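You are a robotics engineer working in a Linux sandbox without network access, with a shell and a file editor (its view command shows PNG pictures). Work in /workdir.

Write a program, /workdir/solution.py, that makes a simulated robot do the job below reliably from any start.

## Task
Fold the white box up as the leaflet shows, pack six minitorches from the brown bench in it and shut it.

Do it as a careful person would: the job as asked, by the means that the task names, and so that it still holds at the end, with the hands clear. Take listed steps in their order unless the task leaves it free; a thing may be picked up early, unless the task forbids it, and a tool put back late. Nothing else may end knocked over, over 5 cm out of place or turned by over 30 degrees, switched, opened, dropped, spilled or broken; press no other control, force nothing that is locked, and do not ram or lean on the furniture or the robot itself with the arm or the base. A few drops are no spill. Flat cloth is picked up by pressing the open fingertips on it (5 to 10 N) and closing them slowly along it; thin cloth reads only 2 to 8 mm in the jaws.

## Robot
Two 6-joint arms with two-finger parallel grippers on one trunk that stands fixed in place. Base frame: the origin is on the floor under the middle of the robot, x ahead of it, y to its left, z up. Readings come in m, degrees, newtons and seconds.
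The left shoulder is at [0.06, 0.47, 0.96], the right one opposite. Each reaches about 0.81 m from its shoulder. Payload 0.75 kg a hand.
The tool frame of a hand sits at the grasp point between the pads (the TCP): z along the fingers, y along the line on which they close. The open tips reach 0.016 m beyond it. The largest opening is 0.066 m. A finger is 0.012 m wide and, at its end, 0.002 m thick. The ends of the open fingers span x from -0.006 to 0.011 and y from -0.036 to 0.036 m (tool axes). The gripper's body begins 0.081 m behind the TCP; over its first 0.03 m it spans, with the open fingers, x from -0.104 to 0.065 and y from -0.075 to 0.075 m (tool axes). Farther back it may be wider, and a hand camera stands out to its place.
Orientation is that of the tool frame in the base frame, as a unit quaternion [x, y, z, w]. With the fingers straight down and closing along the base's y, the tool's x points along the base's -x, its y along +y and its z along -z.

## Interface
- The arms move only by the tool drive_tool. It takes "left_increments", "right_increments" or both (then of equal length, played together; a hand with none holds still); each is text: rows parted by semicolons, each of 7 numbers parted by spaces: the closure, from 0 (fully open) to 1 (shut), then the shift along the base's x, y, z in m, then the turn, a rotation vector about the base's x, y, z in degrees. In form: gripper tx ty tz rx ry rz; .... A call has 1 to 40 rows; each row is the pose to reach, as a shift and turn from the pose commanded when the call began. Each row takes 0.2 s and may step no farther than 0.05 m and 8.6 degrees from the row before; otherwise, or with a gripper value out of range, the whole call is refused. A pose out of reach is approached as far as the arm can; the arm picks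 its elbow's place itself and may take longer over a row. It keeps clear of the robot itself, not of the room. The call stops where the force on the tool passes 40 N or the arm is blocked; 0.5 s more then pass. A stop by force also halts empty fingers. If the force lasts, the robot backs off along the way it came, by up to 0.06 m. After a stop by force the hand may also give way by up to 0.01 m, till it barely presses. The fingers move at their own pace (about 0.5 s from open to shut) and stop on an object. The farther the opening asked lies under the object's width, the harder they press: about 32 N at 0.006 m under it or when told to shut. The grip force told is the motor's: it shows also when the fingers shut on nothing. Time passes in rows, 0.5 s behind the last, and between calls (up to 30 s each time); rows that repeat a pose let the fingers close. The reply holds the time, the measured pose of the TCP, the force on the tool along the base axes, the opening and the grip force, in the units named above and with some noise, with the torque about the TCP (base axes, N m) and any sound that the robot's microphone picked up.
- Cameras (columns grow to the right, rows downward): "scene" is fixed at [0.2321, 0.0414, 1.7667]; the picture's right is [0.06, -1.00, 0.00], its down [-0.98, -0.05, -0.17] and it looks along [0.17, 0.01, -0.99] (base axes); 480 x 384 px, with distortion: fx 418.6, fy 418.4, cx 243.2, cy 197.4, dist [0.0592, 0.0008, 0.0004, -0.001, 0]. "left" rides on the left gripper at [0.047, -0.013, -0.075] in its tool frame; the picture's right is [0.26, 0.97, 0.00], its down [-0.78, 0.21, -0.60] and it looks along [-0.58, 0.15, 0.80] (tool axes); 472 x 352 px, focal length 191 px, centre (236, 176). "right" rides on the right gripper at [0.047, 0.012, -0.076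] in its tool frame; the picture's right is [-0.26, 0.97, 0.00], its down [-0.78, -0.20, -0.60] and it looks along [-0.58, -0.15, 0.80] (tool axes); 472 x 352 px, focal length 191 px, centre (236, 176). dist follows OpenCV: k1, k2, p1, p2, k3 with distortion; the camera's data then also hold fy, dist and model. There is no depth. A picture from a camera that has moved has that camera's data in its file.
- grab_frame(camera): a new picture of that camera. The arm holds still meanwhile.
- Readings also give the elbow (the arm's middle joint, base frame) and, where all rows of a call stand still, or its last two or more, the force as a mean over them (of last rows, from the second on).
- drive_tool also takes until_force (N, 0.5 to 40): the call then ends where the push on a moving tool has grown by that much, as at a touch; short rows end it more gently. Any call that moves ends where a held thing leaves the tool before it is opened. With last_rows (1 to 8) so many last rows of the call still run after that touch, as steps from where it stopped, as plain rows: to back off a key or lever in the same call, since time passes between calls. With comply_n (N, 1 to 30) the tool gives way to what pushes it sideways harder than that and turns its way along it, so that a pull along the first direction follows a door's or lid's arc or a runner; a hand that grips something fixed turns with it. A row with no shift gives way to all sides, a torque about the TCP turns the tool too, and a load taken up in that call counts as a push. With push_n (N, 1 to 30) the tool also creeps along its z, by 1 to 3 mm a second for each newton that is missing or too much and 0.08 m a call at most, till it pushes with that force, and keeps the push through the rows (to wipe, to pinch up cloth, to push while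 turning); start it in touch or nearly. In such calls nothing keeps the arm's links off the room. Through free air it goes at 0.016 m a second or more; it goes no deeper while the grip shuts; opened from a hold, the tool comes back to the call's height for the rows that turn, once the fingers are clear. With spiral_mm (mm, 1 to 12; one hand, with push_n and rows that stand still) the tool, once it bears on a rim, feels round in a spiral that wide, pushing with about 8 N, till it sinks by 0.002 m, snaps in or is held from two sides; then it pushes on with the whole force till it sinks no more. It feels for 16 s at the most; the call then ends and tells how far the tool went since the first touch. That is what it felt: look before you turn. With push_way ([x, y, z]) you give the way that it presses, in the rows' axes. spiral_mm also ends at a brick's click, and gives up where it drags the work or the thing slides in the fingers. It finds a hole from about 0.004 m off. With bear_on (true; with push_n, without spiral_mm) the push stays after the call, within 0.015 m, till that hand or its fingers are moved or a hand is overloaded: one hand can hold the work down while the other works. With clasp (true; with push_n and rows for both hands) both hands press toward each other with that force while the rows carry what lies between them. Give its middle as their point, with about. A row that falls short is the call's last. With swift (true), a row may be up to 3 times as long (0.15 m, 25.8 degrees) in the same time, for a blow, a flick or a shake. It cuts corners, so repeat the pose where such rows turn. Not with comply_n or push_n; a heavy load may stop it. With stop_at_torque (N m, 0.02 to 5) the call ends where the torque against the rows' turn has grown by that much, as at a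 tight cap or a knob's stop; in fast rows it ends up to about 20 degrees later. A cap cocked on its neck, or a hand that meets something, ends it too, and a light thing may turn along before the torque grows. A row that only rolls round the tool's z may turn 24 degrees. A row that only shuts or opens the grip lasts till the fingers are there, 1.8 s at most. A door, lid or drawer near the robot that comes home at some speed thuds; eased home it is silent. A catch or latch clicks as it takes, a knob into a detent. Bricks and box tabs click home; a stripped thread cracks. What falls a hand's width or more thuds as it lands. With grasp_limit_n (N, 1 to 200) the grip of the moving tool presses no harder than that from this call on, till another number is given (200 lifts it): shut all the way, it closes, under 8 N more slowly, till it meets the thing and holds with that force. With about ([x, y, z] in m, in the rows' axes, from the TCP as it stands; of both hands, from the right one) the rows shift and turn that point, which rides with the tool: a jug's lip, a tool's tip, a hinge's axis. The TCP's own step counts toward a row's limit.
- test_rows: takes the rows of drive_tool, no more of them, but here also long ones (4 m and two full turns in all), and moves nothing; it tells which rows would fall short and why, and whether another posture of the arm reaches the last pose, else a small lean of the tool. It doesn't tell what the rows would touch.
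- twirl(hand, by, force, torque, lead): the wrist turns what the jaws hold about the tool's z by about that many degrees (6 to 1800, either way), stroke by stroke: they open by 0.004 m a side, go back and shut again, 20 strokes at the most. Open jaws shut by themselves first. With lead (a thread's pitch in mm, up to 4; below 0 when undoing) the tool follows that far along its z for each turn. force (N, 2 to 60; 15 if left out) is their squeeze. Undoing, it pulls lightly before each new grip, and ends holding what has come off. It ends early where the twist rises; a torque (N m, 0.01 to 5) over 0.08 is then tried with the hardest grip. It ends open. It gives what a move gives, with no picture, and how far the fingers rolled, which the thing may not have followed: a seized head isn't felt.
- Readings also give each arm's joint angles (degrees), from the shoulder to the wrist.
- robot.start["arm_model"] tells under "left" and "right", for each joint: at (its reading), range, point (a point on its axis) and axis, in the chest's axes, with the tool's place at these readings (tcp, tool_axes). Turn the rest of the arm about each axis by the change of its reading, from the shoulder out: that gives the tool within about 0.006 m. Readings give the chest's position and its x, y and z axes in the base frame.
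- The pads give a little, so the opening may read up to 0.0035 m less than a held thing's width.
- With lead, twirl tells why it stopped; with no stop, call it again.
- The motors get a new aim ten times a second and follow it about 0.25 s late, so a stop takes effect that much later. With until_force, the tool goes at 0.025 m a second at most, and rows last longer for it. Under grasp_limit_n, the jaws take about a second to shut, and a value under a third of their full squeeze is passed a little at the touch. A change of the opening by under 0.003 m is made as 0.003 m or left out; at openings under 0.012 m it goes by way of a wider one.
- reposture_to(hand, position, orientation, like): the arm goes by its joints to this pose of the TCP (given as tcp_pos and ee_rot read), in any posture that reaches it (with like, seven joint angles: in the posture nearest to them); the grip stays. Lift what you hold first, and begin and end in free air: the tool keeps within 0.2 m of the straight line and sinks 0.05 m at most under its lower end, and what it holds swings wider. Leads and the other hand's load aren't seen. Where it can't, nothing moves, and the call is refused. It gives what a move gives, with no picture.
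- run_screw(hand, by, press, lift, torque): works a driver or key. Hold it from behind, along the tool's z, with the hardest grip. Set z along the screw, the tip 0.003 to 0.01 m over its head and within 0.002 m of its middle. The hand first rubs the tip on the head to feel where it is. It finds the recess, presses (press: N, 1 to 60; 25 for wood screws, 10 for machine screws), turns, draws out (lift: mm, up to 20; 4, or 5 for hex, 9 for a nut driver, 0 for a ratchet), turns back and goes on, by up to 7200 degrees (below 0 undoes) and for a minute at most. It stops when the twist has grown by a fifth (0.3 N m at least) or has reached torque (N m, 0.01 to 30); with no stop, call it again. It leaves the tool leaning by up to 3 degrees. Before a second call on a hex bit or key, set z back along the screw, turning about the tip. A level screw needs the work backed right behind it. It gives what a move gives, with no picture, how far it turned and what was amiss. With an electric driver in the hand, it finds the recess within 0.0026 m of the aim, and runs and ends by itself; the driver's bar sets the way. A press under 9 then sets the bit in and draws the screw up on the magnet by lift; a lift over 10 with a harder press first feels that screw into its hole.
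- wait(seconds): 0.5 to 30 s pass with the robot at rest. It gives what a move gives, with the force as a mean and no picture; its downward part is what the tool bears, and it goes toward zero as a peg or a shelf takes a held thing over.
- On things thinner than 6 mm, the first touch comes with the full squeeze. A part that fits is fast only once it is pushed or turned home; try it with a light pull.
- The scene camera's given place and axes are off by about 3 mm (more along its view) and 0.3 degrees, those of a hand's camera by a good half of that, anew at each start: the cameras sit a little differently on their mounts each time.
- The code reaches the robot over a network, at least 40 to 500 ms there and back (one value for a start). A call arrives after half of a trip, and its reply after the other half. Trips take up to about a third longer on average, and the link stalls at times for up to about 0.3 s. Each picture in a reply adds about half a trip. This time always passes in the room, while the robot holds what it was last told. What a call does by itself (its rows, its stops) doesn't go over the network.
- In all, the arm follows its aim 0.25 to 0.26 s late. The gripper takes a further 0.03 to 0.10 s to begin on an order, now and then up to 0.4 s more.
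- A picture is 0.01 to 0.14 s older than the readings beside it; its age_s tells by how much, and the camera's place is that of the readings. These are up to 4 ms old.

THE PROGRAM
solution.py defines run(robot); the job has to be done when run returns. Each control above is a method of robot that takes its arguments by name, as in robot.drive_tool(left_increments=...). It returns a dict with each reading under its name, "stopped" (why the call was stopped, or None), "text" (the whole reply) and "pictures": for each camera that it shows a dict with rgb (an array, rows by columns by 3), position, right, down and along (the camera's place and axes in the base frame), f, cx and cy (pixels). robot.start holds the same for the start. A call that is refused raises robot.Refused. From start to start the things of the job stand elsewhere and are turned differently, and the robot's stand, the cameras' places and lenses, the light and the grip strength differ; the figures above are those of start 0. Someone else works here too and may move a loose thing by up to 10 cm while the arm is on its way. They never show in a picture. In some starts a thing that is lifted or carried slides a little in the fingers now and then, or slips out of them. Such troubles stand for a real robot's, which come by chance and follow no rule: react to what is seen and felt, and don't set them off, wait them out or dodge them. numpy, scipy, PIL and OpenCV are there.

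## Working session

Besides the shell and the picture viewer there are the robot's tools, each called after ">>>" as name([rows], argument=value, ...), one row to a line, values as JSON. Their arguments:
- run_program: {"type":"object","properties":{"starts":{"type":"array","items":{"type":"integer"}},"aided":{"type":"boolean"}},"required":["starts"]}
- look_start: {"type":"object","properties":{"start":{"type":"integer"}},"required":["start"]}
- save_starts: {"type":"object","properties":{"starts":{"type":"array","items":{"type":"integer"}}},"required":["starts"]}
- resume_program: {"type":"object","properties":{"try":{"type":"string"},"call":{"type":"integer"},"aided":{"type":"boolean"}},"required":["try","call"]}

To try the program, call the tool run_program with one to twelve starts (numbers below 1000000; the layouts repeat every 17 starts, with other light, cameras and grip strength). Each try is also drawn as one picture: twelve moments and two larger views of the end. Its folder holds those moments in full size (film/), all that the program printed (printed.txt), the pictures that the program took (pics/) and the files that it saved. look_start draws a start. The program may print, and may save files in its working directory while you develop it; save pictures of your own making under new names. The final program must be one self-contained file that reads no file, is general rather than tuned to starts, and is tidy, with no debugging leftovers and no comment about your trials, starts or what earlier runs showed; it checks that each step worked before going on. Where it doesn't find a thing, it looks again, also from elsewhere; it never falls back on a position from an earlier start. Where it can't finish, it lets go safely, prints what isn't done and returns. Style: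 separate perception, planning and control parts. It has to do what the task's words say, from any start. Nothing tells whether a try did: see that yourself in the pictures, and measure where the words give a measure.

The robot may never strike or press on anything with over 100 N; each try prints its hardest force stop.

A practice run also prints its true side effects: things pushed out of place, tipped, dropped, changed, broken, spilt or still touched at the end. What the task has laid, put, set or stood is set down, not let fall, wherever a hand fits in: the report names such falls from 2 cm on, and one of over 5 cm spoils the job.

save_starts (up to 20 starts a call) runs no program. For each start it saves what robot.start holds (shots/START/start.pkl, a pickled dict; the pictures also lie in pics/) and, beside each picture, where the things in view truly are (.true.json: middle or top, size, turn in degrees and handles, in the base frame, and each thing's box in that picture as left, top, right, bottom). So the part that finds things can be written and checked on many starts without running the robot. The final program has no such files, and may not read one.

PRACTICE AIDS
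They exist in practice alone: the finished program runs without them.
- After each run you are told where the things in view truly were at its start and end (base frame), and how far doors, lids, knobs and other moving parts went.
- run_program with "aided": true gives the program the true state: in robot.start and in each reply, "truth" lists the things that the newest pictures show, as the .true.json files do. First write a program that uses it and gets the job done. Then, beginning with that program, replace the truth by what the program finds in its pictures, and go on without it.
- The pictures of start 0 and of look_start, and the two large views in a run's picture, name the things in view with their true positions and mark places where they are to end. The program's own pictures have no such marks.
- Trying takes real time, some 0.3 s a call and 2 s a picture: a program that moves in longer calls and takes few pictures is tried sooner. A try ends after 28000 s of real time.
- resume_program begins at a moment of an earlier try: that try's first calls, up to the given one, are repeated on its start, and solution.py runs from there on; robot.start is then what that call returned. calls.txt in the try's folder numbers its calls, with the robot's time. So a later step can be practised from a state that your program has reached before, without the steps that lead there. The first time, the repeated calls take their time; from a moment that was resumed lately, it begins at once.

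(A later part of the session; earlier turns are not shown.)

```bash
cd /workdir && F='s/ (NBE|FBE|NFE|FFE|NS|FS|NW|FW)[0-9]+(\/[0-9]+)?//g'; awk '/STEP 13/,0' runs/079_start9/trace.txt | sed -E "$F" | sed -E 's/ (ridge|inner|front)[0-9]+(\/[0-9]+)?//g' | awk '{k=$1} /see#/ && k==p {next} {print; p=k}' | grep -v "laid\|carried" | cut -c1-170 | tail -n +1 | awk '/cannot/{c++} c<2 || /STEP 14/{f=f||/STEP 14/; print; next} f{print} !f && /torches|gripped|cannot/{print}' | tail -90
```

```text
STEP 13 pack six torches 846s
  see#298 left ok 0.76 x4  d(-6 0 0) back29 lid2/1 flap70/69
torches [(193, -147, 32), (181, -289, 3), (78, -205, 15), (72, -294, 23), (-26, -184, 0), (-32, -245, -10)]
#306 866s gripped (0, -1) 0 True l[ -27 -182    4] e[-1  1 -2] g27.4/32 F5 | 342 122 741 y-1 t0 back31
  see#308 left ok 0.92 x0  d(-6 0 0) back29/31 lid2 flap70
  see#314 left ok 0.75 x3  d(-6 0 0) back30 lid2/1 flap69/69
torches [(42, 45, 0), (192, -146, 32), (180, -288, 3), (78, -205, 15), (72, -294, 23), (-32, -245, -10)]
A mishap (pack six torches): the right hand cannot reach [ 0.5 -0.   0.8].
  see#323 left ok 0.77 x1  d(-6 -0 0) back30/31 lid2/1 flap70/69
  see#325 left ok 0.74 x1  d(-6 -0 0) back29 lid2/1 flap70/69
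torches [(42, 45, 0), (193, -146, 32), (181, -288, 3), (78, -204, 15), (72, -294, 23), (-32, -245, -11)]
A mishap (pack six torches): the right hand cannot reach [ 0.5 -0.   0.8].
torches [(42, 45, 0), (193, -147, 32), (181, -289, 3), (79, -205, 15), (73, -294, 23), (-32, -245, -11)]
A mishap (pack six torches): the right hand cannot reach [ 0.5 -0.   0.8].
torches [(42, 45, 0), (192, -146, 32), (180, -288, 3), (78, -205, 15), (72, -294, 23), (-33, -245, -10)]
A mishap (pack six torches): the right hand cannot reach [ 0.5 -0.   0.8].
torches [(42, 45, 0), (192, -146, 32), (180, -289, 3), (78, -205, 16), (72, -294, 23), (-33, -245, -11)]
A mishap (pack six torches): the right hand cannot reach [ 0.5 -0.   0.8].
torches [(42, 45, 0), (192, -146, 32), (180, -288, 3), (78, -204, 15), (72, -293, 23), (-32, -245, -10)]
#378 1037s gripped (-30, 1) 0 True r[ 197 -144   10] e[1 0 2] g27.4/33 F4 | 342 122 741 y-1 t0 flap69
torches [(42, 45, 0), (180, -288, 3), (78, -205, 15), (38, -141, -1), (72, -294, 23), (-32, -245, -10)]
#393 1072s gripped (0, -1) 0 True l[  37 -139    4] e[-1  1 -1] g27.4/33 F4 | 342 122 741 y-1 t0 back31
torches [(-39, 43, -1), (42, 45, 0), (180, -288, 3), (78, -204, 15), (72, -294, 23), (-33, -245, -11)]
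#406 1102s gripped (0, 1) 0 True r[  78 -204    5] e[-1  0 -1] g27.4/33 F4 | 342 122 741 y-1 t0 flap69
torches [(-40, 43, -1), (36, 44, 1), (180, -288, 3), (72, -294, 23), (-5, -143, 0), (-33, -245, -11)]
#421 1136s gripped (0, -1) 0 True l[  -4 -141    6] e[0 1 0] g27.4/33 F5 | 342 122 741 y-1 t0 back31
torches [(-40, 43, -1), (36, 44, 0), (42, 2, -1), (180, -288, 3), (72, -293, 23), (-33, -245, -10)]
#438 1169s gripped (15, -1) 14 True l[ -28 -242    6] e[ 1  2 -4] g29.3/32 F3 | 342 122 741 y-1 t0 back31
torches [(-38, 5, 3), (37, 3, -2), (-39, 43, -1), (36, 44, 1), (180, -288, 3), (71, -293, 23)]
#451 1198s gripped (0, 1) 0 True r[  71 -293    5] e[0 0 0] g27.4/33 F4 | 342 122 741 y-1 t0 flap69
torches [(-38, 5, 3), (37, 3, -2), (-39, 43, -2), (42, 45, -1), (180, -288, 3), (36, -171, 30)]
#465 1232s gripped (0, -1) -7 True l[  36 -170    5] e[ 0  1 -2] g28.5/33 F3 | 342 122 741 y-1 t0 back31
torches [(-38, 5, 3), (36, 4, -1), (-39, 42, -1), (36, 44, 1), (43, -37, 0), (179, -288, 3)]
#478 1262s gripped (-15, 1) 0 True r[ 184 -288    6] e[ 0  0 -1] g27.4/33 F5 | 342 122 741 y-1 t0 flap69
torches [(-38, -39, 0), (-38, 4, 3), (36, 4, -1), (-39, 43, -1), (36, 44, 1), (44, -37, 0)]
STEP 14 shut the box 1288s
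  see#493 right ok 0.82 x3  d(-5 -0 0) back30 lid2/1 flap70/69
#494 1303s horn l[ -2 336 129] e[-1  1 -1] g0.0/25 F4 r[  0 -83  35] e[ 0 -1 -3] g20.5/1 F5 | 342 121 741 y-1 t0 flap69
#495 1311s up l[ 3 77 69] e[ 3 -2  3] g65.7/1 F5 r[ -1 -82  32] e[-1 -2 -6] g20.1/1 F4 | 342 119 741 y-1 t0 back90 lid38
#497 1316s behind l[ 2 70 59] e[ 1  3 -1] g65.4/0 F5 r[   0 -147  136] e[0 0 0] g63.8/0 F-5 | 342 119 741 y-1 t0 back91 flap69 lid52
#498 1320s low l[ 0 68 59] e[ 0  1 -2] g65.4/0 F3 r[  1 -79  84] e[1 1 1] g63.8/0 F1 | 342 119 741 y-1 t0 back90 flap70 lid71
#500 1323s pushed l[ 0 68 59] e[ 0  1 -2] g65.7/0 F4 r[  1 -54  83] e[1 1 1] g25.1/1 F1 | 341 122 741 y-1 t0 back86 flap117 lid78
A mishap (shut the box): injected at pushed.
  see#505 left ok 0.74 x1 [0.74, 0.01, 0.57, 0.39, 0.5, 0.55] d(-5 -1 0) back43/50 lid51/42 flap70/70
  see#512 scene ok 0.95 x2  d(-5 -1 0) back50/50 lid42/42 flap70/70
  see#515 right ok 0.94 x0  d(-5 -1 0) back50/50 lid42/42 flap70
#516 1381s horn l[  1 165  73] e[ 1  2 -1] g0.0/26 F3 r[ -1 -83  36] e[-1 -1 -3] g20.1/1 F5 | 342 121 741 y-1 t0 back50 lid42
#517 1384s up l[13 91 57] e[13 22 -4] g62.7/0 F-2 r[ 10 -92  31] e[ 10 -12  -7] g20.9/4 F7 | 354 110 761 y-2 t13 back91 lid38
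#519 1388s behind l[ 0 69 60] e[ 0  1 -1] g64.2/0 F-6 r[   0 -148  137] e[ 0 -1  1] g64.6/0 F-5 | 340 81 741 y-1 t0 back72 flap60 lid51
#520 1392s low l[ 2 70 60] e[2 3 0] g63.8/0 F-4 r[  3 -82  82] e[ 3 -1 -1] g64.2/0 F2 | 344 76 741 y0 t0 back63 flap109 lid58
#522 1396s pushed l[ 2 68 62] e[2 1 1] g63.8/0 F-2 r[ -5 -49  84] e[-5  5  2] g25.1/0 F-1 | 344 76 741 y0 t0 back66 flap75 lid53
#523 1398s in l[ 2 68 62] e[2 1 1] g63.8/0 F-2 r[ -5 -53  68] e[-5  4  0] g22.0/0 F3 | 344 76 741 y0 t0 back66 flap75 lid53
#525 1404s pressed l[ 3 68 62] e[3 1 1] g63.8/0 F-1 r[  2 -90  44] e[ 2 -1 -1] g51.3/0 F8 | 344 75 741 y0 t0 back59 lid63
  see#530 left ok 0.71 x2 [0.47, 0.2, 0.71, 0.2, 0.2] d(-6 49 0) back50/50 lid60/43 flap71/75
  see#533 right BAD 0.45 x20  d(-6 49 0) back50 lid60/43 flap71/75
  see#536 left BAD 0.48 x139  d(-4 17 0) back55/50 lid45/43 flap71/75
Not yet done: shut the box.
  see#543 scene ok 0.87 x0  d(-5 -0 1) back51/50 lid42/43 flap72/75
  see#546 right ok 0.77 x0  d(-4 -0 1) back51/50 lid43/43 flap72
#547 1473s horn l[  1 164  75] e[1 1 1] g0.0/24 F4 r[ -1 -82  36] e[-1 -1 -3] g19.8/0 F5 | 344 75 741 y0 t0 back50 lid42
#548 1477s up l[14 90 59] e[14 21 -3] g62.7/0 F-2 r[ 11 -93  31] e[ 11 -12  -8] g20.9/4 F9 | 358 64 763 y-1 t14 back91 lid37
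#550 1481s behind l[ 2 69 61] e[2 2 1] g63.8/0 F-3 r[  -1 -146  137] e[-1  0  0] g63.8/0 F-5 | 340 31 741 y1 t0 back68 flap62 lid50
#551 1485s low l[ 3 69 62] e[3 2 1] g63.8/0 F-2 r[  1 -81  83] e[ 1 -1  0] g63.8/0 F1 | 345 22 741 y3 t0 back64 flap79 lid47
#553 1488s pushed l[ 3 69 63] e[3 1 2] g63.8/0 F-2 r[ -6 -48  83] e[-6  6  1] g27.0/0 F5 | 345 22 741 y3 t0 back63 flap75 lid48
#554 1490s in l[ 3 68 63] e[3 1 2] g63.8/0 F-2 r[ -5 -53  68] e[-5  4  0] g22.8/0 F3 | 345 22 741 y3 t0 back64 lid48
#556 1496s pressed l[ 3 68 63] e[3 0 3] g63.8/0 F-2 r[ -3 -94  36] e[ -3  -6 -10] g52.1/0 F5 | 345 19 741 y3 t0 back65 lid42
  see#561 left BAD 0.20 x1 [0.1, 0.07, 0.2, 0.07, 0.09] d(-5 55 -2) back88/50 lid92/42 flap72/75
  see#564 right BAD 0.12 x5  d(-7 35 -0) back92 lid92/42 flap72/75
  see#567 left BAD 0.44 x1  d(-7 35 -0) back92/50 lid92/42 flap72/75
  see#569 scene BAD 0.56 x0  d(-7 35 -0) back92 lid92/42 flap72/75
  see#571 left ok 0.70 x6  d(0 8 0) back87/50 lid72/42 flap72/75
Not yet done: shut the box.
  see#578 scene BAD 0.47 x9  d(0 8 0) back87/50 lid72/42 flap72/75
  see#581 right ok 0.79 x2  d(-4 1 0) back50/50 lid42/42 flap74
#582 1577s horn l[  1 164  74] e[0 1 0] g0.0/26 F4 r[  0 -82  35] e[ 0 -1 -3] g20.5/1 F4 | 345 19 741 y3 t0 back49 lid42
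#583 1581s up l[15 89 57] e[15 19 -4] g62.3/0 F-1 r[ 13 -96  32] e[ 13 -15  -6] g21.7/4 F7 | 360 6 757 y2 t10 back91 flap74 lid39
#585 1585s behind l[ 0 69 59] e[ 0  2 -2] g63.8/0 F5 r[   1 -146  136] e[1 0 0] g64.2/0 F-5 | 353 8 741 y3 t0 back82 flap74 lid60
#586 1589s low l[ 0 69 59] e[ 0  1 -2] g63.8/0 F3 r[  1 -80  83] e[1 0 1] g64.2/1 F4 | 353 8 741 y3 t0 back87 flap74 lid74
#588 1592s pushed l[ 1 69 58] e[ 1  1 -2] g63.8/1 F3 r[  0 -54  83] e[0 0 1] g25.1/1 F6 | 351 20 741 y3 t0 back86 flap119 lid79
   #589 SAYS ['stopped in row 5 (right hand): the held thing left the tool; the commanded pose is now the measured one']
#590 1596s in l[ 1 69 58] e[ 1  1 -2] g63.8/0 F-2 r[  1 -56  70] e[1 1 2] g22.4/3 F-4 | 351 21 741 y3 t0 back86 flap119 lid83
#592 1601s pressed l[ 0 69 59] e[ 0  1 -2] g63.8/0 F-3 r[  0 -81  55] e[0 7 9] g52.8/1 F16 | 351 20 741 y3 t0 back87 flap90 lid89
  see#599 left ok 0.98 x1 [0.98, 0.25, 0.61, 0.54, 0.53] d(-7 -0 0) back87/87 lid86/88 flap74/90
  see#602 right ok 0.77 x3  d(-5 0 0) back87 lid89/88 flap74/90
  see#605 left ok 0.94 x1  d(-4 0 0) back87/87 lid89/88 flap74/90
MARK end 605
The end
```

```bash
cd /workdir && F='s/ (NBE|FBE|NW|FW)[0-9]+(\/[0-9]+)?//g'; awk '/STEP 8/,0' runs/079_start8/trace.txt | sed -E "$F" | awk '{k=$1} /see#/ && k==p {l=$0; next} {if(l)print l; l=""; print; p=k}' | cut -c1-190 | head -40
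```

```text
STEP 8 roll the inner wall in 455s
  see#172 left ok 0.98 x1  d(1 3 0) front40/39 NS65 NFE77 FS67/67 FFE82/83
#173 463s took far side l[103  36  17] e[1 1 3] g2.2/19 F0 | 330 116 742 y-1 t0 front38 FS89 FFE85
#176 476s swept l[102  35  16] e[1 0 2] g2.2/19 F21 r[-14 -72  50] e[-9  0  4] g50.8/0 F11 | 330 116 741 y-1 t0 NS79 NFE133 front92 ridge70 inner13 FS89 FFE117
#178 487s dithered l[102  35  16] e[1 0 2] g2.0/18 F20 r[ -9 -71  53] e[-4  0  3] g49.0/0 F-4 | 330 116 741 y-1 t0 NS87 NFE92 front86 ridge80 inner7 FS90 FFE89
#179 489s astride l[102  35  16] e[1 0 2] g2.0/18 F21 r[ -7 -70  30] e[-2  1  3] g43.2/0 F8 | 330 116 741 y-1 t0 NS90 NFE91 front89 ridge98 inner21 FS90 FFE90
   #180 SAYS ['stopped in row 6 (right hand): the held thing left the tool; the commanded pose is now the measured one']
#182 495s pinched l[103  35  16] e[1 0 2] g2.0/18 F22 r[ -6 -80   8] e[0 4 0] g19.7/22 F-7 | 330 116 742 y-1 t0 NS89 NFE90 front89 ridge83 inner82 FS90 FFE90
A mishap (roll the inner wall in): injected at pinched.
  see#187 left ok 0.98 x1 [0.98, 0.98, 0.96] d(1 3 0) front49 ridge55/54 inner41/40 NS65/68 NFE77/80 FS67/67 FFE83
  see#194 scene ok 0.92 x1  d(1 3 0) front51 ridge55/54 inner41/40 NS67/68 NFE77/80 FS67/67 FFE83
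  see#194 left ok 0.99 x1  d(1 3 0) front50 ridge54/54 inner42/40 NS67/68 NFE76/80 FS67/67 FFE83
  see#196 left ok 0.98 x0  d(1 3 0) front50/51 ridge54/54 inner42/40 NS67 NFE76 FS67/67 FFE83/83
#197 540s took far side l[104  34  19] e[ 3 -1  5] g2.2/17 F0 | 326 114 741 y-1 t0 front50 ridge54 inner40 FS90 FFE87
#200 550s swept l[104  34  18] e[ 3 -1  4] g2.0/17 F21 r[  2 -72  54] e[ 7 -4  0] g42.2/0 F4 | 325 114 741 y-1 t0 NFE126 front89 ridge48 inner37 FS90 FFE90
#202 561s dithered l[104  34  18] e[ 3 -1  4] g2.0/16 F21 r[ -4 -73  48] e[ 2 -1 -2] g50.0/0 F-6 | 325 114 741 y-1 t0 NS84 NFE126 front82 ridge57 inner44 FS90 FFE89
#203 563s astride l[105  34  18] e[ 3 -1  4] g2.2/17 F20 r[ -3 -67  45] e[ 2  4 18] g45.1/6 F21 | 325 114 741 y-1 t0 NS92 NFE139 front92 ridge56 inner43 FS89 FFE121
#205 574s dithered l[104  33  18] e[ 3 -2  4] g2.0/17 F21 r[ -4 -73  48] e[ 1 -1 -3] g50.3/0 F-6 | 325 114 741 y-1 t0 NS85 NFE119 front81 ridge58 inner44 FS90 FFE89
#206 576s astride l[105  34  18] e[ 3 -1  4] g2.2/17 F20 r[ -4 -68  44] e[ 1  4 17] g44.0/4 F20 | 325 114 741 y-1 t0 NS92 NFE131 front92 ridge56 inner44 FS90 FFE120
#208 587s dithered l[104  33  18] e[ 3 -2  4] g2.2/17 F20 r[ -5 -74  47] e[ 0 -2 -4] g50.2/1 F-8 | 325 114 742 y-1 t0 NS86 NFE108 front80 ridge59 inner46 FS90 FFE89
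#209 589s astride l[104  33  17] e[ 3 -2  4] g2.2/17 F20 r[ -4 -68  40] e[ 1  3 13] g44.4/2 F17 | 325 114 741 y-1 t0 NS92 NFE120 front91 ridge57 inner49 FS90 FFE103
#211 600s dithered l[104  33  17] e[ 3 -2  3] g2.2/17 F21 r[ -4 -76  43] e[ 1 -4 -7] g50.8/3 F-10 | 325 114 745 y-1 t2 NS86 NFE88 front75 ridge57 inner53 FS92 FFE89
#212 602s astride l[104  33  17] e[ 3 -2  3] g2.2/16 F20 r[ -5 -71  36] e[1 1 8] g48.3/20 F14 | 325 114 741 y-1 t0 NS85 NFE94 front83 ridge42 inner70 FS90 FFE89
#214 608s pinched l[101  29  17] e[ 0 -6  4] g2.2/17 F19 r[ -5 -79  10] e[0 4 3] g38.2/23 F-8 | 323 108 742 y0 t0 NS87 NFE89 front85 ridge50 inner85 FS90 FFE89
#215 610s rocked l[101  28  17] e[-1 -7  3] g2.2/18 F19 r[ -5 -83   8] e[0 0 1] g33.3/23 F1 | 322 106 742 y0 t0 NS88 NFE89 front86 ridge36 inner106 FS90 FFE89
#216 613s rocked l[100  28  17] e[-2 -7  3] g2.2/16 F20 r[ -8 -84   5] e[-3  0 -3] g27.0/24 F1 | 320 108 743 y-1 t1 NS89 NFE89 front88 ridge45 inner108 FS90 FFE90
#217 616s rocked l[100  28  17] e[-1 -7  3] g2.2/17 F19 r[ -9 -90   4] e[-3 -6 -4] g12.2/20 F5 | 321 109 741 y-1 t0 NS88 NFE90 front90 ridge70 inner106 FS90 FFE90
#219 620s home l[104  34  94] e[ 3 -1  0] g30.3/0 F-5 r[ -2 -81   8] e[3 3 1] g8.3/20 F-5 | 327 120 746 y-1 t1 NS88 NFE90 front90 ridge72 inner108 FS88 FFE90
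#220 623s slid l[105  33  94] e[ 3 -2  1] g30.3/0 F-5 r[ -4 -83   4] e[ 1  0 -3] g8.7/12 F23 | 326 118 741 y-1 t0 NS88 NFE90 front90 ridge74 inner106 FS88 FFE90
#222 628s let go l[106  31  95] e[ 4 -2  2] g30.3/0 F-4 r[-24 -84  78] e[0 1 3] g30.3/1 F-4 | 308 104 791 y-3 t10 NS87 NFE89 front88 ridge67 inner83 FS87 FFE89
   #225 SAYS ['stopped in row 1 (right hand): the arm was blocked; the commanded pose is now the measured one']
A mishap (roll the inner wall in): a move was cut short (stopped in row 1 (right hand): the arm was blocked; the commanded pose is now the measured one).
   #227 SAYS ['heard: thud, thud']
  see#232 left BAD 0.00 x0 [0.0, 0.0, 0.0] d(-18 -531 179) front50 ridge54 inner39 NS67 NFE76 FS67 FFE83
  see#232 left BAD 0.07 x4 [0.07, 0.07, 0.07] d(262 -563 135) front50 ridge54 inner39 NS67 NFE76 FS67 FFE83
  see#234 scene BAD 0.08 x1 [0.08, 0.08, 0.08] d(-18 -531 179) front50 ridge54 inner39 NS67 NFE76 FS67 FFE83
  see#234 scene BAD 0.16 x3 [0.16, 0.16, 0.17] d(-226 -495 179) front50 ridge54 inner39 NS67 NFE76 FS67 FFE83
  see#236 left BAD 0.00 x0 [0.0, 0.0, 0.0] d(-18 -531 179) front50 ridge54 inner39 NS67 NFE76 FS67 FFE83
  see#236 left BAD 0.09 x14 [0.09, 0.12, 0.13] d(262 -591 135) front50 ridge54 inner39 NS67 NFE76 FS67 FFE83
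  see#239 right BAD 0.00 x0 [0.0, 0.0, 0.0] d(-18 -531 179) front50 ridge54 inner39 NS67 NFE76 FS67 FFE83
```

```bash
cd /workdir; ls; wc -l src/*.py; cat final.sh mk.sh
```

```text
__pycache__
exp
final.py
final.sh
mk.sh
mont.py
out.sh
pics
runs
shots
solution.py
src
src_old1
src_old2
src_old3
src_old4
src_old5
src_old6
start0
v
   362 src/a_geom.py
   500 src/b_see.py
   372 src/c_plan.py
   221 src/d_ctl.py
   885 src/e_job.py
  2340 total
#!/bin/sh
# final.sh : the finished program, without the harness
cd /workdir; cat src/[a-f]_*.py | grep -v '#dev$' > solution.py; python3 -m py_compile solution.py; cp solution.py final.py; wc -l solution.py
#!/bin/sh
# mk.sh first last [run-prefix]  (steps first..last-1; from that run's mark) ; or mk.sh eN run mark
cd /workdir; cat src/[a-f]_*.py exp/dev.py > solution.py
case $1 in e*) cat exp/$1.py >> solution.py; R=$2; M=$3;; *) echo "def main(robot): steps(robot,$1,$2)" >> solution.py; R=$3; M=$1;; esac
if [ -n "$R" ]; then f=$(ls runs/$R*/mark_$M.pkl); echo "STATE='$(base64 -w0 $f)'" >> solution.py; grep "MARK $M " $(dirname $f)/trace.txt; echo $f; else echo "STATE=None" >> solution.py; fi
python3 -m py_compile solution.py
```

```bash
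cd /workdir; cat src/c_plan.py
```

```text
# ======================================================================================
# Planning (places and openings are given in millimetres, in a frame that is named with
# them, angles in degrees and pushes in newtons)
# ======================================================================================

NO_PUSH = np.zeros(3)
DOWN = -UP
SWING = 0  # as a station's step: go by the joints
TOP = CARD / MM  # the height of flat card


class Station:
    """A pose of the tool on its way, with the opening and the push (a force at a point of the tool) wanted there.

    That point goes there in a straight line, by step metres a row, and stays for dwell rows.
    """

    def __init__(self, T, gap=None, push=NO_PUSH, point=TIP, step=0.03, dwell=0):
        self.T, self.gap, self.push, self.point, self.step, self.dwell = T, gap, push, point, step, dwell


def station(frame, spot, R, point=TIP / MM, gap=None, push=NO_PUSH, step=30, dwell=0):
    """The station that has a point of the tool at a spot, with the tool's axes R."""
    point = np.asarray(point, float) * MM
    return Station(frame @ pose(np.asarray(spot, float) * MM - R @ point, R), None if gap is None else gap * MM,
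                   np.asarray(push, float), point, step * MM, dwell)


def shifted(s, millimetres, gap=None, step=30):
    """A station off another one, along the base's axes."""
    return Station(pose(np.asarray(millimetres, float) * MM) @ s.T, None if gap is None else gap * MM, step=step * MM)


def raised(s, millimetres, gap=None, step=30):
    return shifted(s, UP * millimetres, gap, step)


def drawn_back(s, millimetres, gap=None, step=30):
    return shifted(s, -s.T[:3, 2] * millimetres, gap, step)


def hand_axes(heading, lean=0.0, tilt=0.0, flip=1):
    """Tool axes with the fingers down and closing along a heading (degrees from x).

    The fingertips then swing toward that heading by lean, and to its left by tilt; flip turns the tool half round.
    """
    R = axes([sin(lean) * cos(tilt), sin(tilt), -cos(lean) * cos(tilt)], flip * np.array([cos(lean), 0, sin(lean)]))
    return turn(UP, heading) @ R


def low_corner(R):
    """The x, in the tool's frame, of the lower end of a fingertip."""
    return np.interp(R[2, 0], [-0.05, 0.05], [7.4, -2.6])


def rim_points(frames, but=()):
    """Points on the edges of the box's panels."""
    return np.concatenate([carry(frames[name], PANELS[name].rim[::3]) for name in PANELS if name not in but])


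def body_points(bodies, spacing=0.02):
    """Points on the edges of placed solids."""
    return np.concatenate([carry(frame, solid.skin(spacing)) for solid, frame in bodies])


def distance_to(bodies, points):
    return min(solid.distance(carry(inverse(frame), points)).min() for solid, frame in bodies)


def clearance(bodies, points):
    """The least distance of placed solids from the bench, the trunk and the given points."""
    x, _, z = body_points(bodies).T
    return min(z.min() - BENCH, np.maximum(x - TRUNK_FRONT, z - TRUNK_TOP).min(), distance_to(bodies, points))


def room_along(chain, stations):
    """The least room of the joints at the stations; below zero where the wrist would have to roll past its end."""
    path = [chain.joints(s.T) for s in stations]
    room = min(map(joint_room, path))
    return room if room < 0 or np.abs(np.diff(np.array(path)[:, 5])).max(initial=0) < np.pi else -1.0


def worth(belief, side, stations, points):
    """How much room the stations leave to the joints, and to the hand's body among the points."""
    joints = min(room_along(belief.chains[side], stations), 0.25)
    if joints < 0.04:
        return -np.inf
    room = min([0.03] + [clearance(hand_bodies(s.T, 0)[2:], points) for s in stations])
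    return joints / 0.25 + 2 * room / 0.03 if room > 2 * MM else -np.inf


def choose(belief, side, options, stations_of, points, cost=lambda option: 0.0):
    """The option that is worth most beyond its cost; the points to keep clear of may depend on it."""
    worths = [worth(belief, side, stations_of(option), points(option) if callable(points) else points) - cost(option)
              for option in options]
    if max(worths) == -np.inf:
        raise Trouble("the %s hand finds no way to its work" % side)
    return options[int(np.argmax(worths))]


def lifted(chain, T, height):
    """A pose raised to a height, and drawn toward the shoulder as far as the arm's reach demands."""
    rise, inward = UP * max(height - T[2, 3], 0), unit((chain.shoulder - T[:3, 3]) * [1, 1, 0])
    tries = (pose(rise + inward * pull) @ T for pull in (0, 0.02, 0.04, 0.07, 0.1, 0.14))
    return next((U for U in tries if joint_room(chain.joints(U)) > 0.06), T)


def airway(belief, side, q, gap, end, points):
    """Stations that lead through free air to the end, no higher than it takes to clear the points."""
    chain, start, ways = belief.chains[side], belief.tool(side, q), []
    if joint_room(belief.joints(side, end.T)) < 0:
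        raise Trouble("the %s hand cannot reach %s" % (side, np.round(end.T[:3, 3], 3)))

    def room(T):
        return clearance(hand_bodies(T, max(gap, end.gap or 0)), points)

    enough = min(0.03, room(start) - 3 * MM, room(end.T) - 3 * MM)
    for height in BENCH + np.array([0, 0.14, 0.2, 0.26, 0.32]):
        poses = [lifted(chain, T, height) for T in (start, end.T) if T[2, 3] < height - 0.01] + [end.T]
        path = [q] + [belief.joints(side, T) for T in poses]
        if min(map(joint_room, path[1:])) >= 0:
            passed = [a + (b - a) * share for a, b in zip(path, path[1:]) for share in np.arange(1, 12) / 12]
            least = min(room(belief.tool(side, joints)) for joints in passed)
            ways.append((least, [Station(T, end.gap, step=SWING) for T in poses]))
            if least > enough:
                break
    return max(ways, key=lambda way: way[0])[1]


def gaze(spot, toward, lean=0.0):
    """The station of an upright open hand whose camera looks down and toward a heading."""
    return Station(pose(spot, hand_axes(toward + 90, 0, -lean)), OPEN_GAP, step=SWING)


class Lever:
    """Raises a flat side wall with one hand: a fingertip stands by the crease, the other pad takes the free edge."""

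    WIDTH = 48.1  # of the wall
    INSET = 8.0  # of the pivot finger from the crease
    FLAT = 8  # a wall that rests lower is met on the bench
    STROKE = 42.0  # the hand's lean at the end

    def __init__(self, name, along, tilt, flip):
        panel = PANELS[name]
        self.name, self.tilt, self.flip = name, tilt, flip
        across = np.abs(panel.axis) * along * MM
        self.local = pose(panel.hinge * [1, 1, 0] + across, turn(UP, np.degrees(np.arctan2(*panel.outward[1::-1]))))

    def at(self, box, lean, span, press=0.0, height=0.0, inset=INSET, gap=None, **pace):
        """The pivot finger's tip by the crease, the other finger span away, the hand leaning inward."""
        R, spot = hand_axes(0, lean, self.tilt, self.flip), (-inset - 2, 0, TOP + height)
        point = (low_corner(R), -self.flip * (span / 2 + 2.2), 16)
        return station(box @ self.local, spot, R, point, span if gap is None else gap, DOWN * press, **pace)

    def at_edge(self, box, degrees, beyond, height, press=0.0, **pace):
        """The outer finger's tip beyond the edge of the panel as it stands, the pivot finger a little over the card."""
        R, gap = hand_axes(0, -7, self.tilt, self.flip), self.span(degrees) + 5 * (degrees >= self.FLAT)
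        return station(box @ self.local, (self.WIDTH * cos(degrees) + beyond, 0, height), R,
                       (low_corner(R), self.flip * (gap / 2 + 0.2), 16), gap, DOWN * press, **pace)

    def holding(self, box, height, **pace):
        """The upright wall is between the pads."""
        return self.at(box, 0, 3, 0, height, 1.5, gap=0, **pace)

    def span(self, degrees):
        """The opening from the pivot finger to the free edge of a wall at that angle."""
        return self.INSET + self.WIDTH * cos(degrees)

    def level(self):
        """The lean at which the outer finger touches the bench while the pivot finger stands on the card."""
        return -np.degrees(np.arcsin(TOP / self.span(0)))

    def extremes(self, box):
        """The stations that ask most of the arm."""
        return [self.at_edge(box, 0, 5, 75), self.at_edge(box, 0, 5, 0), self.at(box, self.STROKE, self.span(0)),
                self.at(box, 0, 3), self.at(box, 33, 3)]


def pinching(frame, spot, way, flip, tilt=0.0, **how):
    """The station that has a panel between the pads: the tips at a spot of the flat blank, pointing along a way."""
    return station(frame, (*spot, TOP / 2), turn(UP, tilt) @ axes([*way, 0], [0, 0, flip]), **how)


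def wall_grip(box, name, along, flip, **how):
    """The station that has a side wall, upright, between the pads."""
    outward = PANELS[name].outward[0]
    return pinching(unfold({name: 90}, box)[name], (outward * 114, along), (-outward, 0), flip, **how)


def tipped(box, degrees, over="near side"):
    """The box tipped over the foot of one wall."""
    edge = pose(PANELS[over].hinge * [1, 1, 0])
    return box @ edge @ pose(R=turn(PANELS[over].axis, -degrees)) @ inverse(edge)


class Roller:
    """Raises the front wall from below its free edge and rolls the inner wall over, with a hand's leading finger."""

    ALONG = -175.0  # where on the flat blank the fingertip pushes
    # The front wall's angle, the curl beyond it, the hand's lean, its opening and its push.
    SWEEP = ((50, 18, 54, 0, 2), (64, 18, 50, 0, 2), (78, 18, 45, 0, 2), (91, 18, 40, 0, 2), (91, 30, 34, 52, 3),
             (91, 45, 28, 52, 3), (91, 60, 23, 52, 3), (91, 75, 18, 52, 3), (91, 90, 14, 52, 3))

    def __init__(self, across, tilt, flip):
        self.across, self.tilt, self.flip = across, tilt, flip

    def axes(self, lean):
        """The upright hand tilts along the wall for reach, the leaning one the other way to keep the wrist bent."""
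        return hand_axes(90, lean, np.interp(lean, [0, 10, 26, 42], [self.tilt, 0.7 * self.tilt, 4, 8]), self.flip)

    def spot(self, front, curl, along, tip=0.0):
        """Where a point on the inner wall's outer face is, in the frame of the level box; the ridge bends first."""
        ridge = np.interp(curl, [0, 20, 100, 180], [0, 11, 88, 90])
        frame = unfold({"front": front, "ridge": ridge, "inner": curl - ridge}, tipped(np.eye(4), tip))["inner"]
        return carry(frame, np.array([np.interp(front, [40, 91], [35, self.across]), along, 0]) * MM) / MM

    def under(self, box, front, curl=0.0, tip=0.0, shift=(0, 0, 0), force=0.0, **how):
        """The free edge lies on the back of the shut fingers."""
        reach, lean = np.interp(front, [0, 40], [23, 16]), np.interp(front, [0, 25], [48, 56])
        point, push = (2.4, self.flip * (2.2 + 0.42 * reach), 16 - reach), box[:3, :3] @ [0, 0.8, 0.6] * force
        return station(box, self.spot(front, curl, -189, tip) + shift, self.axes(lean), point, 0, push, **how)

    def over(self, box, front, curl, lean, gap, force, **how):
        """The leading fingertip pushes on the inner wall."""
        R = self.axes(lean)
        point = (low_corner(R), self.flip * (gap / 2 + np.interp(curl, [70, 110], [2.2, 0.2])), 16)
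        push = box[:3, :3] @ [0, sin(front + curl) * (curl < 120), cos(min(front + curl, 230))] * force
        return station(box, self.spot(front, curl, self.ALONG), R, point, gap, push, 8, **how)

    def fork(self, box, height, gap, back=-88.0, lean=0.0, force=0.0, **how):
        """The fingers stand astride the rolled wall, the trailing one at its back."""
        R = self.axes(lean)
        point = (low_corner(R), -self.flip * gap / 2, 16)
        return station(box, (self.across, back, height), R, point, gap, DOWN * force, 8, **how)

    def pinch(self, box, height, lean=0.0, force=0.0, gap=0, **how):
        """The fingers are round the rolled wall."""
        R = self.axes(lean)
        return station(box, (self.across, -83.5, height), R, (low_corner(R), 0, 16), gap, DOWN * force, 8, **how)

    def extremes(self, start, end):
        """The stations that ask most of the arm."""
        return [self.under(start, 0, 0, 22), self.fork(end, 6, 44, -92, 4), self.fork(end, 6, 9, lean=4)]


def front_grip(box, across, tilt, flip, height=14, **how):
    """The station that has the rolled front wall between the pads."""
    return station(box, (across, -83.2, height), hand_axes(90, 0, tilt, flip), **how)


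def outside(angles, name, along, height=0.0):
    """The point on the outer face of a panel, or that much off it, on the middle line of the blank."""
    return carry(unfold(angles)[name], np.array([0, along, -height]) * MM) / MM


def under_flap(box, tilt, flip, back, lid=0.0, along=318, height=0.0, **how):
    """The open fingers lie astride the flap, the lower tip on its outer face."""
    R, gap = hand_axes(-90, np.clip(90 - back - lid, -10, 40), tilt, flip), np.interp(back, [55, 85], [66, 30])
    spot = outside({"back": back, "lid": lid}, "flap", along) + UP * height
    return station(box, spot, R, (2.4, -flip * gap / 2, 16), gap, **how)


def wing_grip(name, box, angles, tilt, flip, **how):
    """The station that has a wing of the lid between the pads."""
    side = PANELS[name].outward[0]
    return pinching(unfold(angles, box)[name], (side * 130, 269), (0, -1), flip, -side * tilt, **how)


def flap_grip(box, angles, tilt, flip, **how):
    """The station that has the flap between the pads; the further it is bent, the lower the lid is drawn, for reach."""
    drawn = {name: np.interp(angles["flap"], [70, 130], [angles[name], end])
             for name, end in (("back", 35), ("lid", 0))}
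    return pinching(unfold({**angles, **drawn}, box)["flap"], (0, 312), (0, -1), flip, tilt, **how)


def horn(box, flip, reach, lift, gap, **how):
    """The leaning hand is hooked over the rolled wall; its leading finger reaches that far past the inner rim."""
    point = (2.4, flip * gap / 2, 16 - reach)
    return station(box, (0, -78.5, 51 + lift), hand_axes(90, 38, 0, flip), point, gap, **how)


def on_lid(box, flip, back, lid, along, height=0.0, **how):
    """The shut fingertips are on the outside of the lid, along from its crease."""
    R = hand_axes(90, np.interp(back + lid, [45, 100, 140], [-76, -54, -42]), 0, flip)
    spot = outside({"back": back, "lid": lid}, "lid", 134.7 + along, height)
    return station(box, spot, R, (2.4, -flip * 1.2, 16), 0, **how)


def behind_lid(box, flip, slack, height, lean, gap, **how):
    """One fingertip is behind the upright back wall, the other on the half-shut lid."""
    point = (2.4, flip * gap / 2, 16)
    return station(box, (0, 87.85 + slack, height), hand_axes(90, -lean, 0, flip), point, gap, **how)


def near_edge(box, flip, lid, lean, gap, inset=20.0, height=0.0, **how):
    """The leading fingertip is on the lid, inset from the flap's crease."""
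    return station(box, outside({"back": 90, "lid": lid}, "lid", 298 - inset, height), hand_axes(90, lean, 0, flip),
                   (2.4, flip * gap / 2, 16), gap, **how)


def round_edge(box, flip, lid, flap, down, **how):
    """The leading fingertip is on the lid, the other one on the flap, down from its crease."""
    angles = {"back": 90, "lid": lid, "flap": flap}
    _, ahead, above = outside(angles, "lid", 278) - outside(angles, "flap", 298 + down)
    return near_edge(box, flip, lid, np.degrees(np.arctan2(above, ahead)), np.hypot(ahead, above), **how)


PLACES = [pose([x * MM, y * MM, CARD]) for y in (44, 3, -38) for x in (41, -41)]  # of the torches, in the box's frame
HALF_TURN = pose(R=turn(UP, 180))
HOVER = 55  # the height over a torch from which the hand looks at it


def torch_grip(torch, tilt, flip, lean, height=0.0, **how):
    """The station that has a lying torch between the pads, or that much above it."""
    R = hand_axes(90, lean, tilt, flip)
    return station(torch, (0, 0, 5.5 + 0.25 * abs(lean) + height), R, (low_corner(R), 0, 16), **how)


def torch_grips(belief, side, torch, points, gap):
    """For each way of holding a torch that lies so (tilt, flip), the best lean of the hand and what it is worth."""
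    best = {}
    for tilt, flip, lean in itertools.product((0, -15, 15, -30, 30, -38, 38, -44, 44), (1, -1), (0, -7, 7, -14, 14)):
        grip = torch_grip(torch, tilt, flip, lean)
        value = worth(belief, side, [grip, raised(grip, HOVER + 10)], points) - abs(tilt) / 50 - abs(lean) / 14
        if value > -np.inf:
            room = distance_to(hand_bodies(grip.T, gap * MM)[:2], points)
            value += min(room / (3 * MM) - 1, 0)
            if room > -3 * MM and value > best.get((tilt, flip), (-np.inf,))[0]:
                best[tilt, flip] = value, lean
    return best


def plan_transfer(belief, side, torch, targets, points):
    """The best way to lay a torch on one of the targets: (hold, lean at the start, target, lean there), or None."""
    takes, found = torch_grips(belief, side, torch, points, 44), []
    for target in [T @ turned for T in targets for turned in (np.eye(4), HALF_TURN) if takes]:
        for hold, (value, last_lean) in torch_grips(belief, side, target, points, 36).items():
            if hold not in takes:
                continue
            first_value, lean = takes[hold]
            start, end = torch_grip(torch, *hold, lean, HOVER).T, torch_grip(target, *hold, last_lean, HOVER).T
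            way = [Station(blend(start, end, share)) for share in np.linspace(0, 1, 7)]
            if room_along(belief.chains[side], way) > 0.03:
                found.append((value + first_value - angle_between(start, end) / 200, (hold, lean, target, last_lean)))
    return max(found, key=lambda entry: entry[0])[1] if found else None


def torch_points(torches):
    return body_points([(TORCH, T) for T in torches], 8 * MM) if torches else np.zeros((0, 3))


def is_free(spot, points, margins):
    """Whether no point lies within the margins (along, across) of a torch's place."""
    return (np.abs(carry(inverse(spot), points)[:, :2]) > margins).any(1).all()


def free_spots(xs, ys, points):
    """Places on the bench where there is room for a torch and the fingers round it."""
    spots = [lying(x, y, np.radians(yaw)) for y in ys for x in xs for yaw in (0, 30, -30)]
    return [T for T in spots if is_free(T, points, [0.05, 0.042])]


def apart(A, B):
    """The level distance of two poses."""
    return np.linalg.norm((A - B)[:2, 3])


def is_near(A, B, distance, degrees):
    """Whether two torches, which are the same either way round, lie alike."""
    return apart(A, B) < distance and abs(A[:3, 0] @ B[:3, 0]) > cos(degrees)
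```

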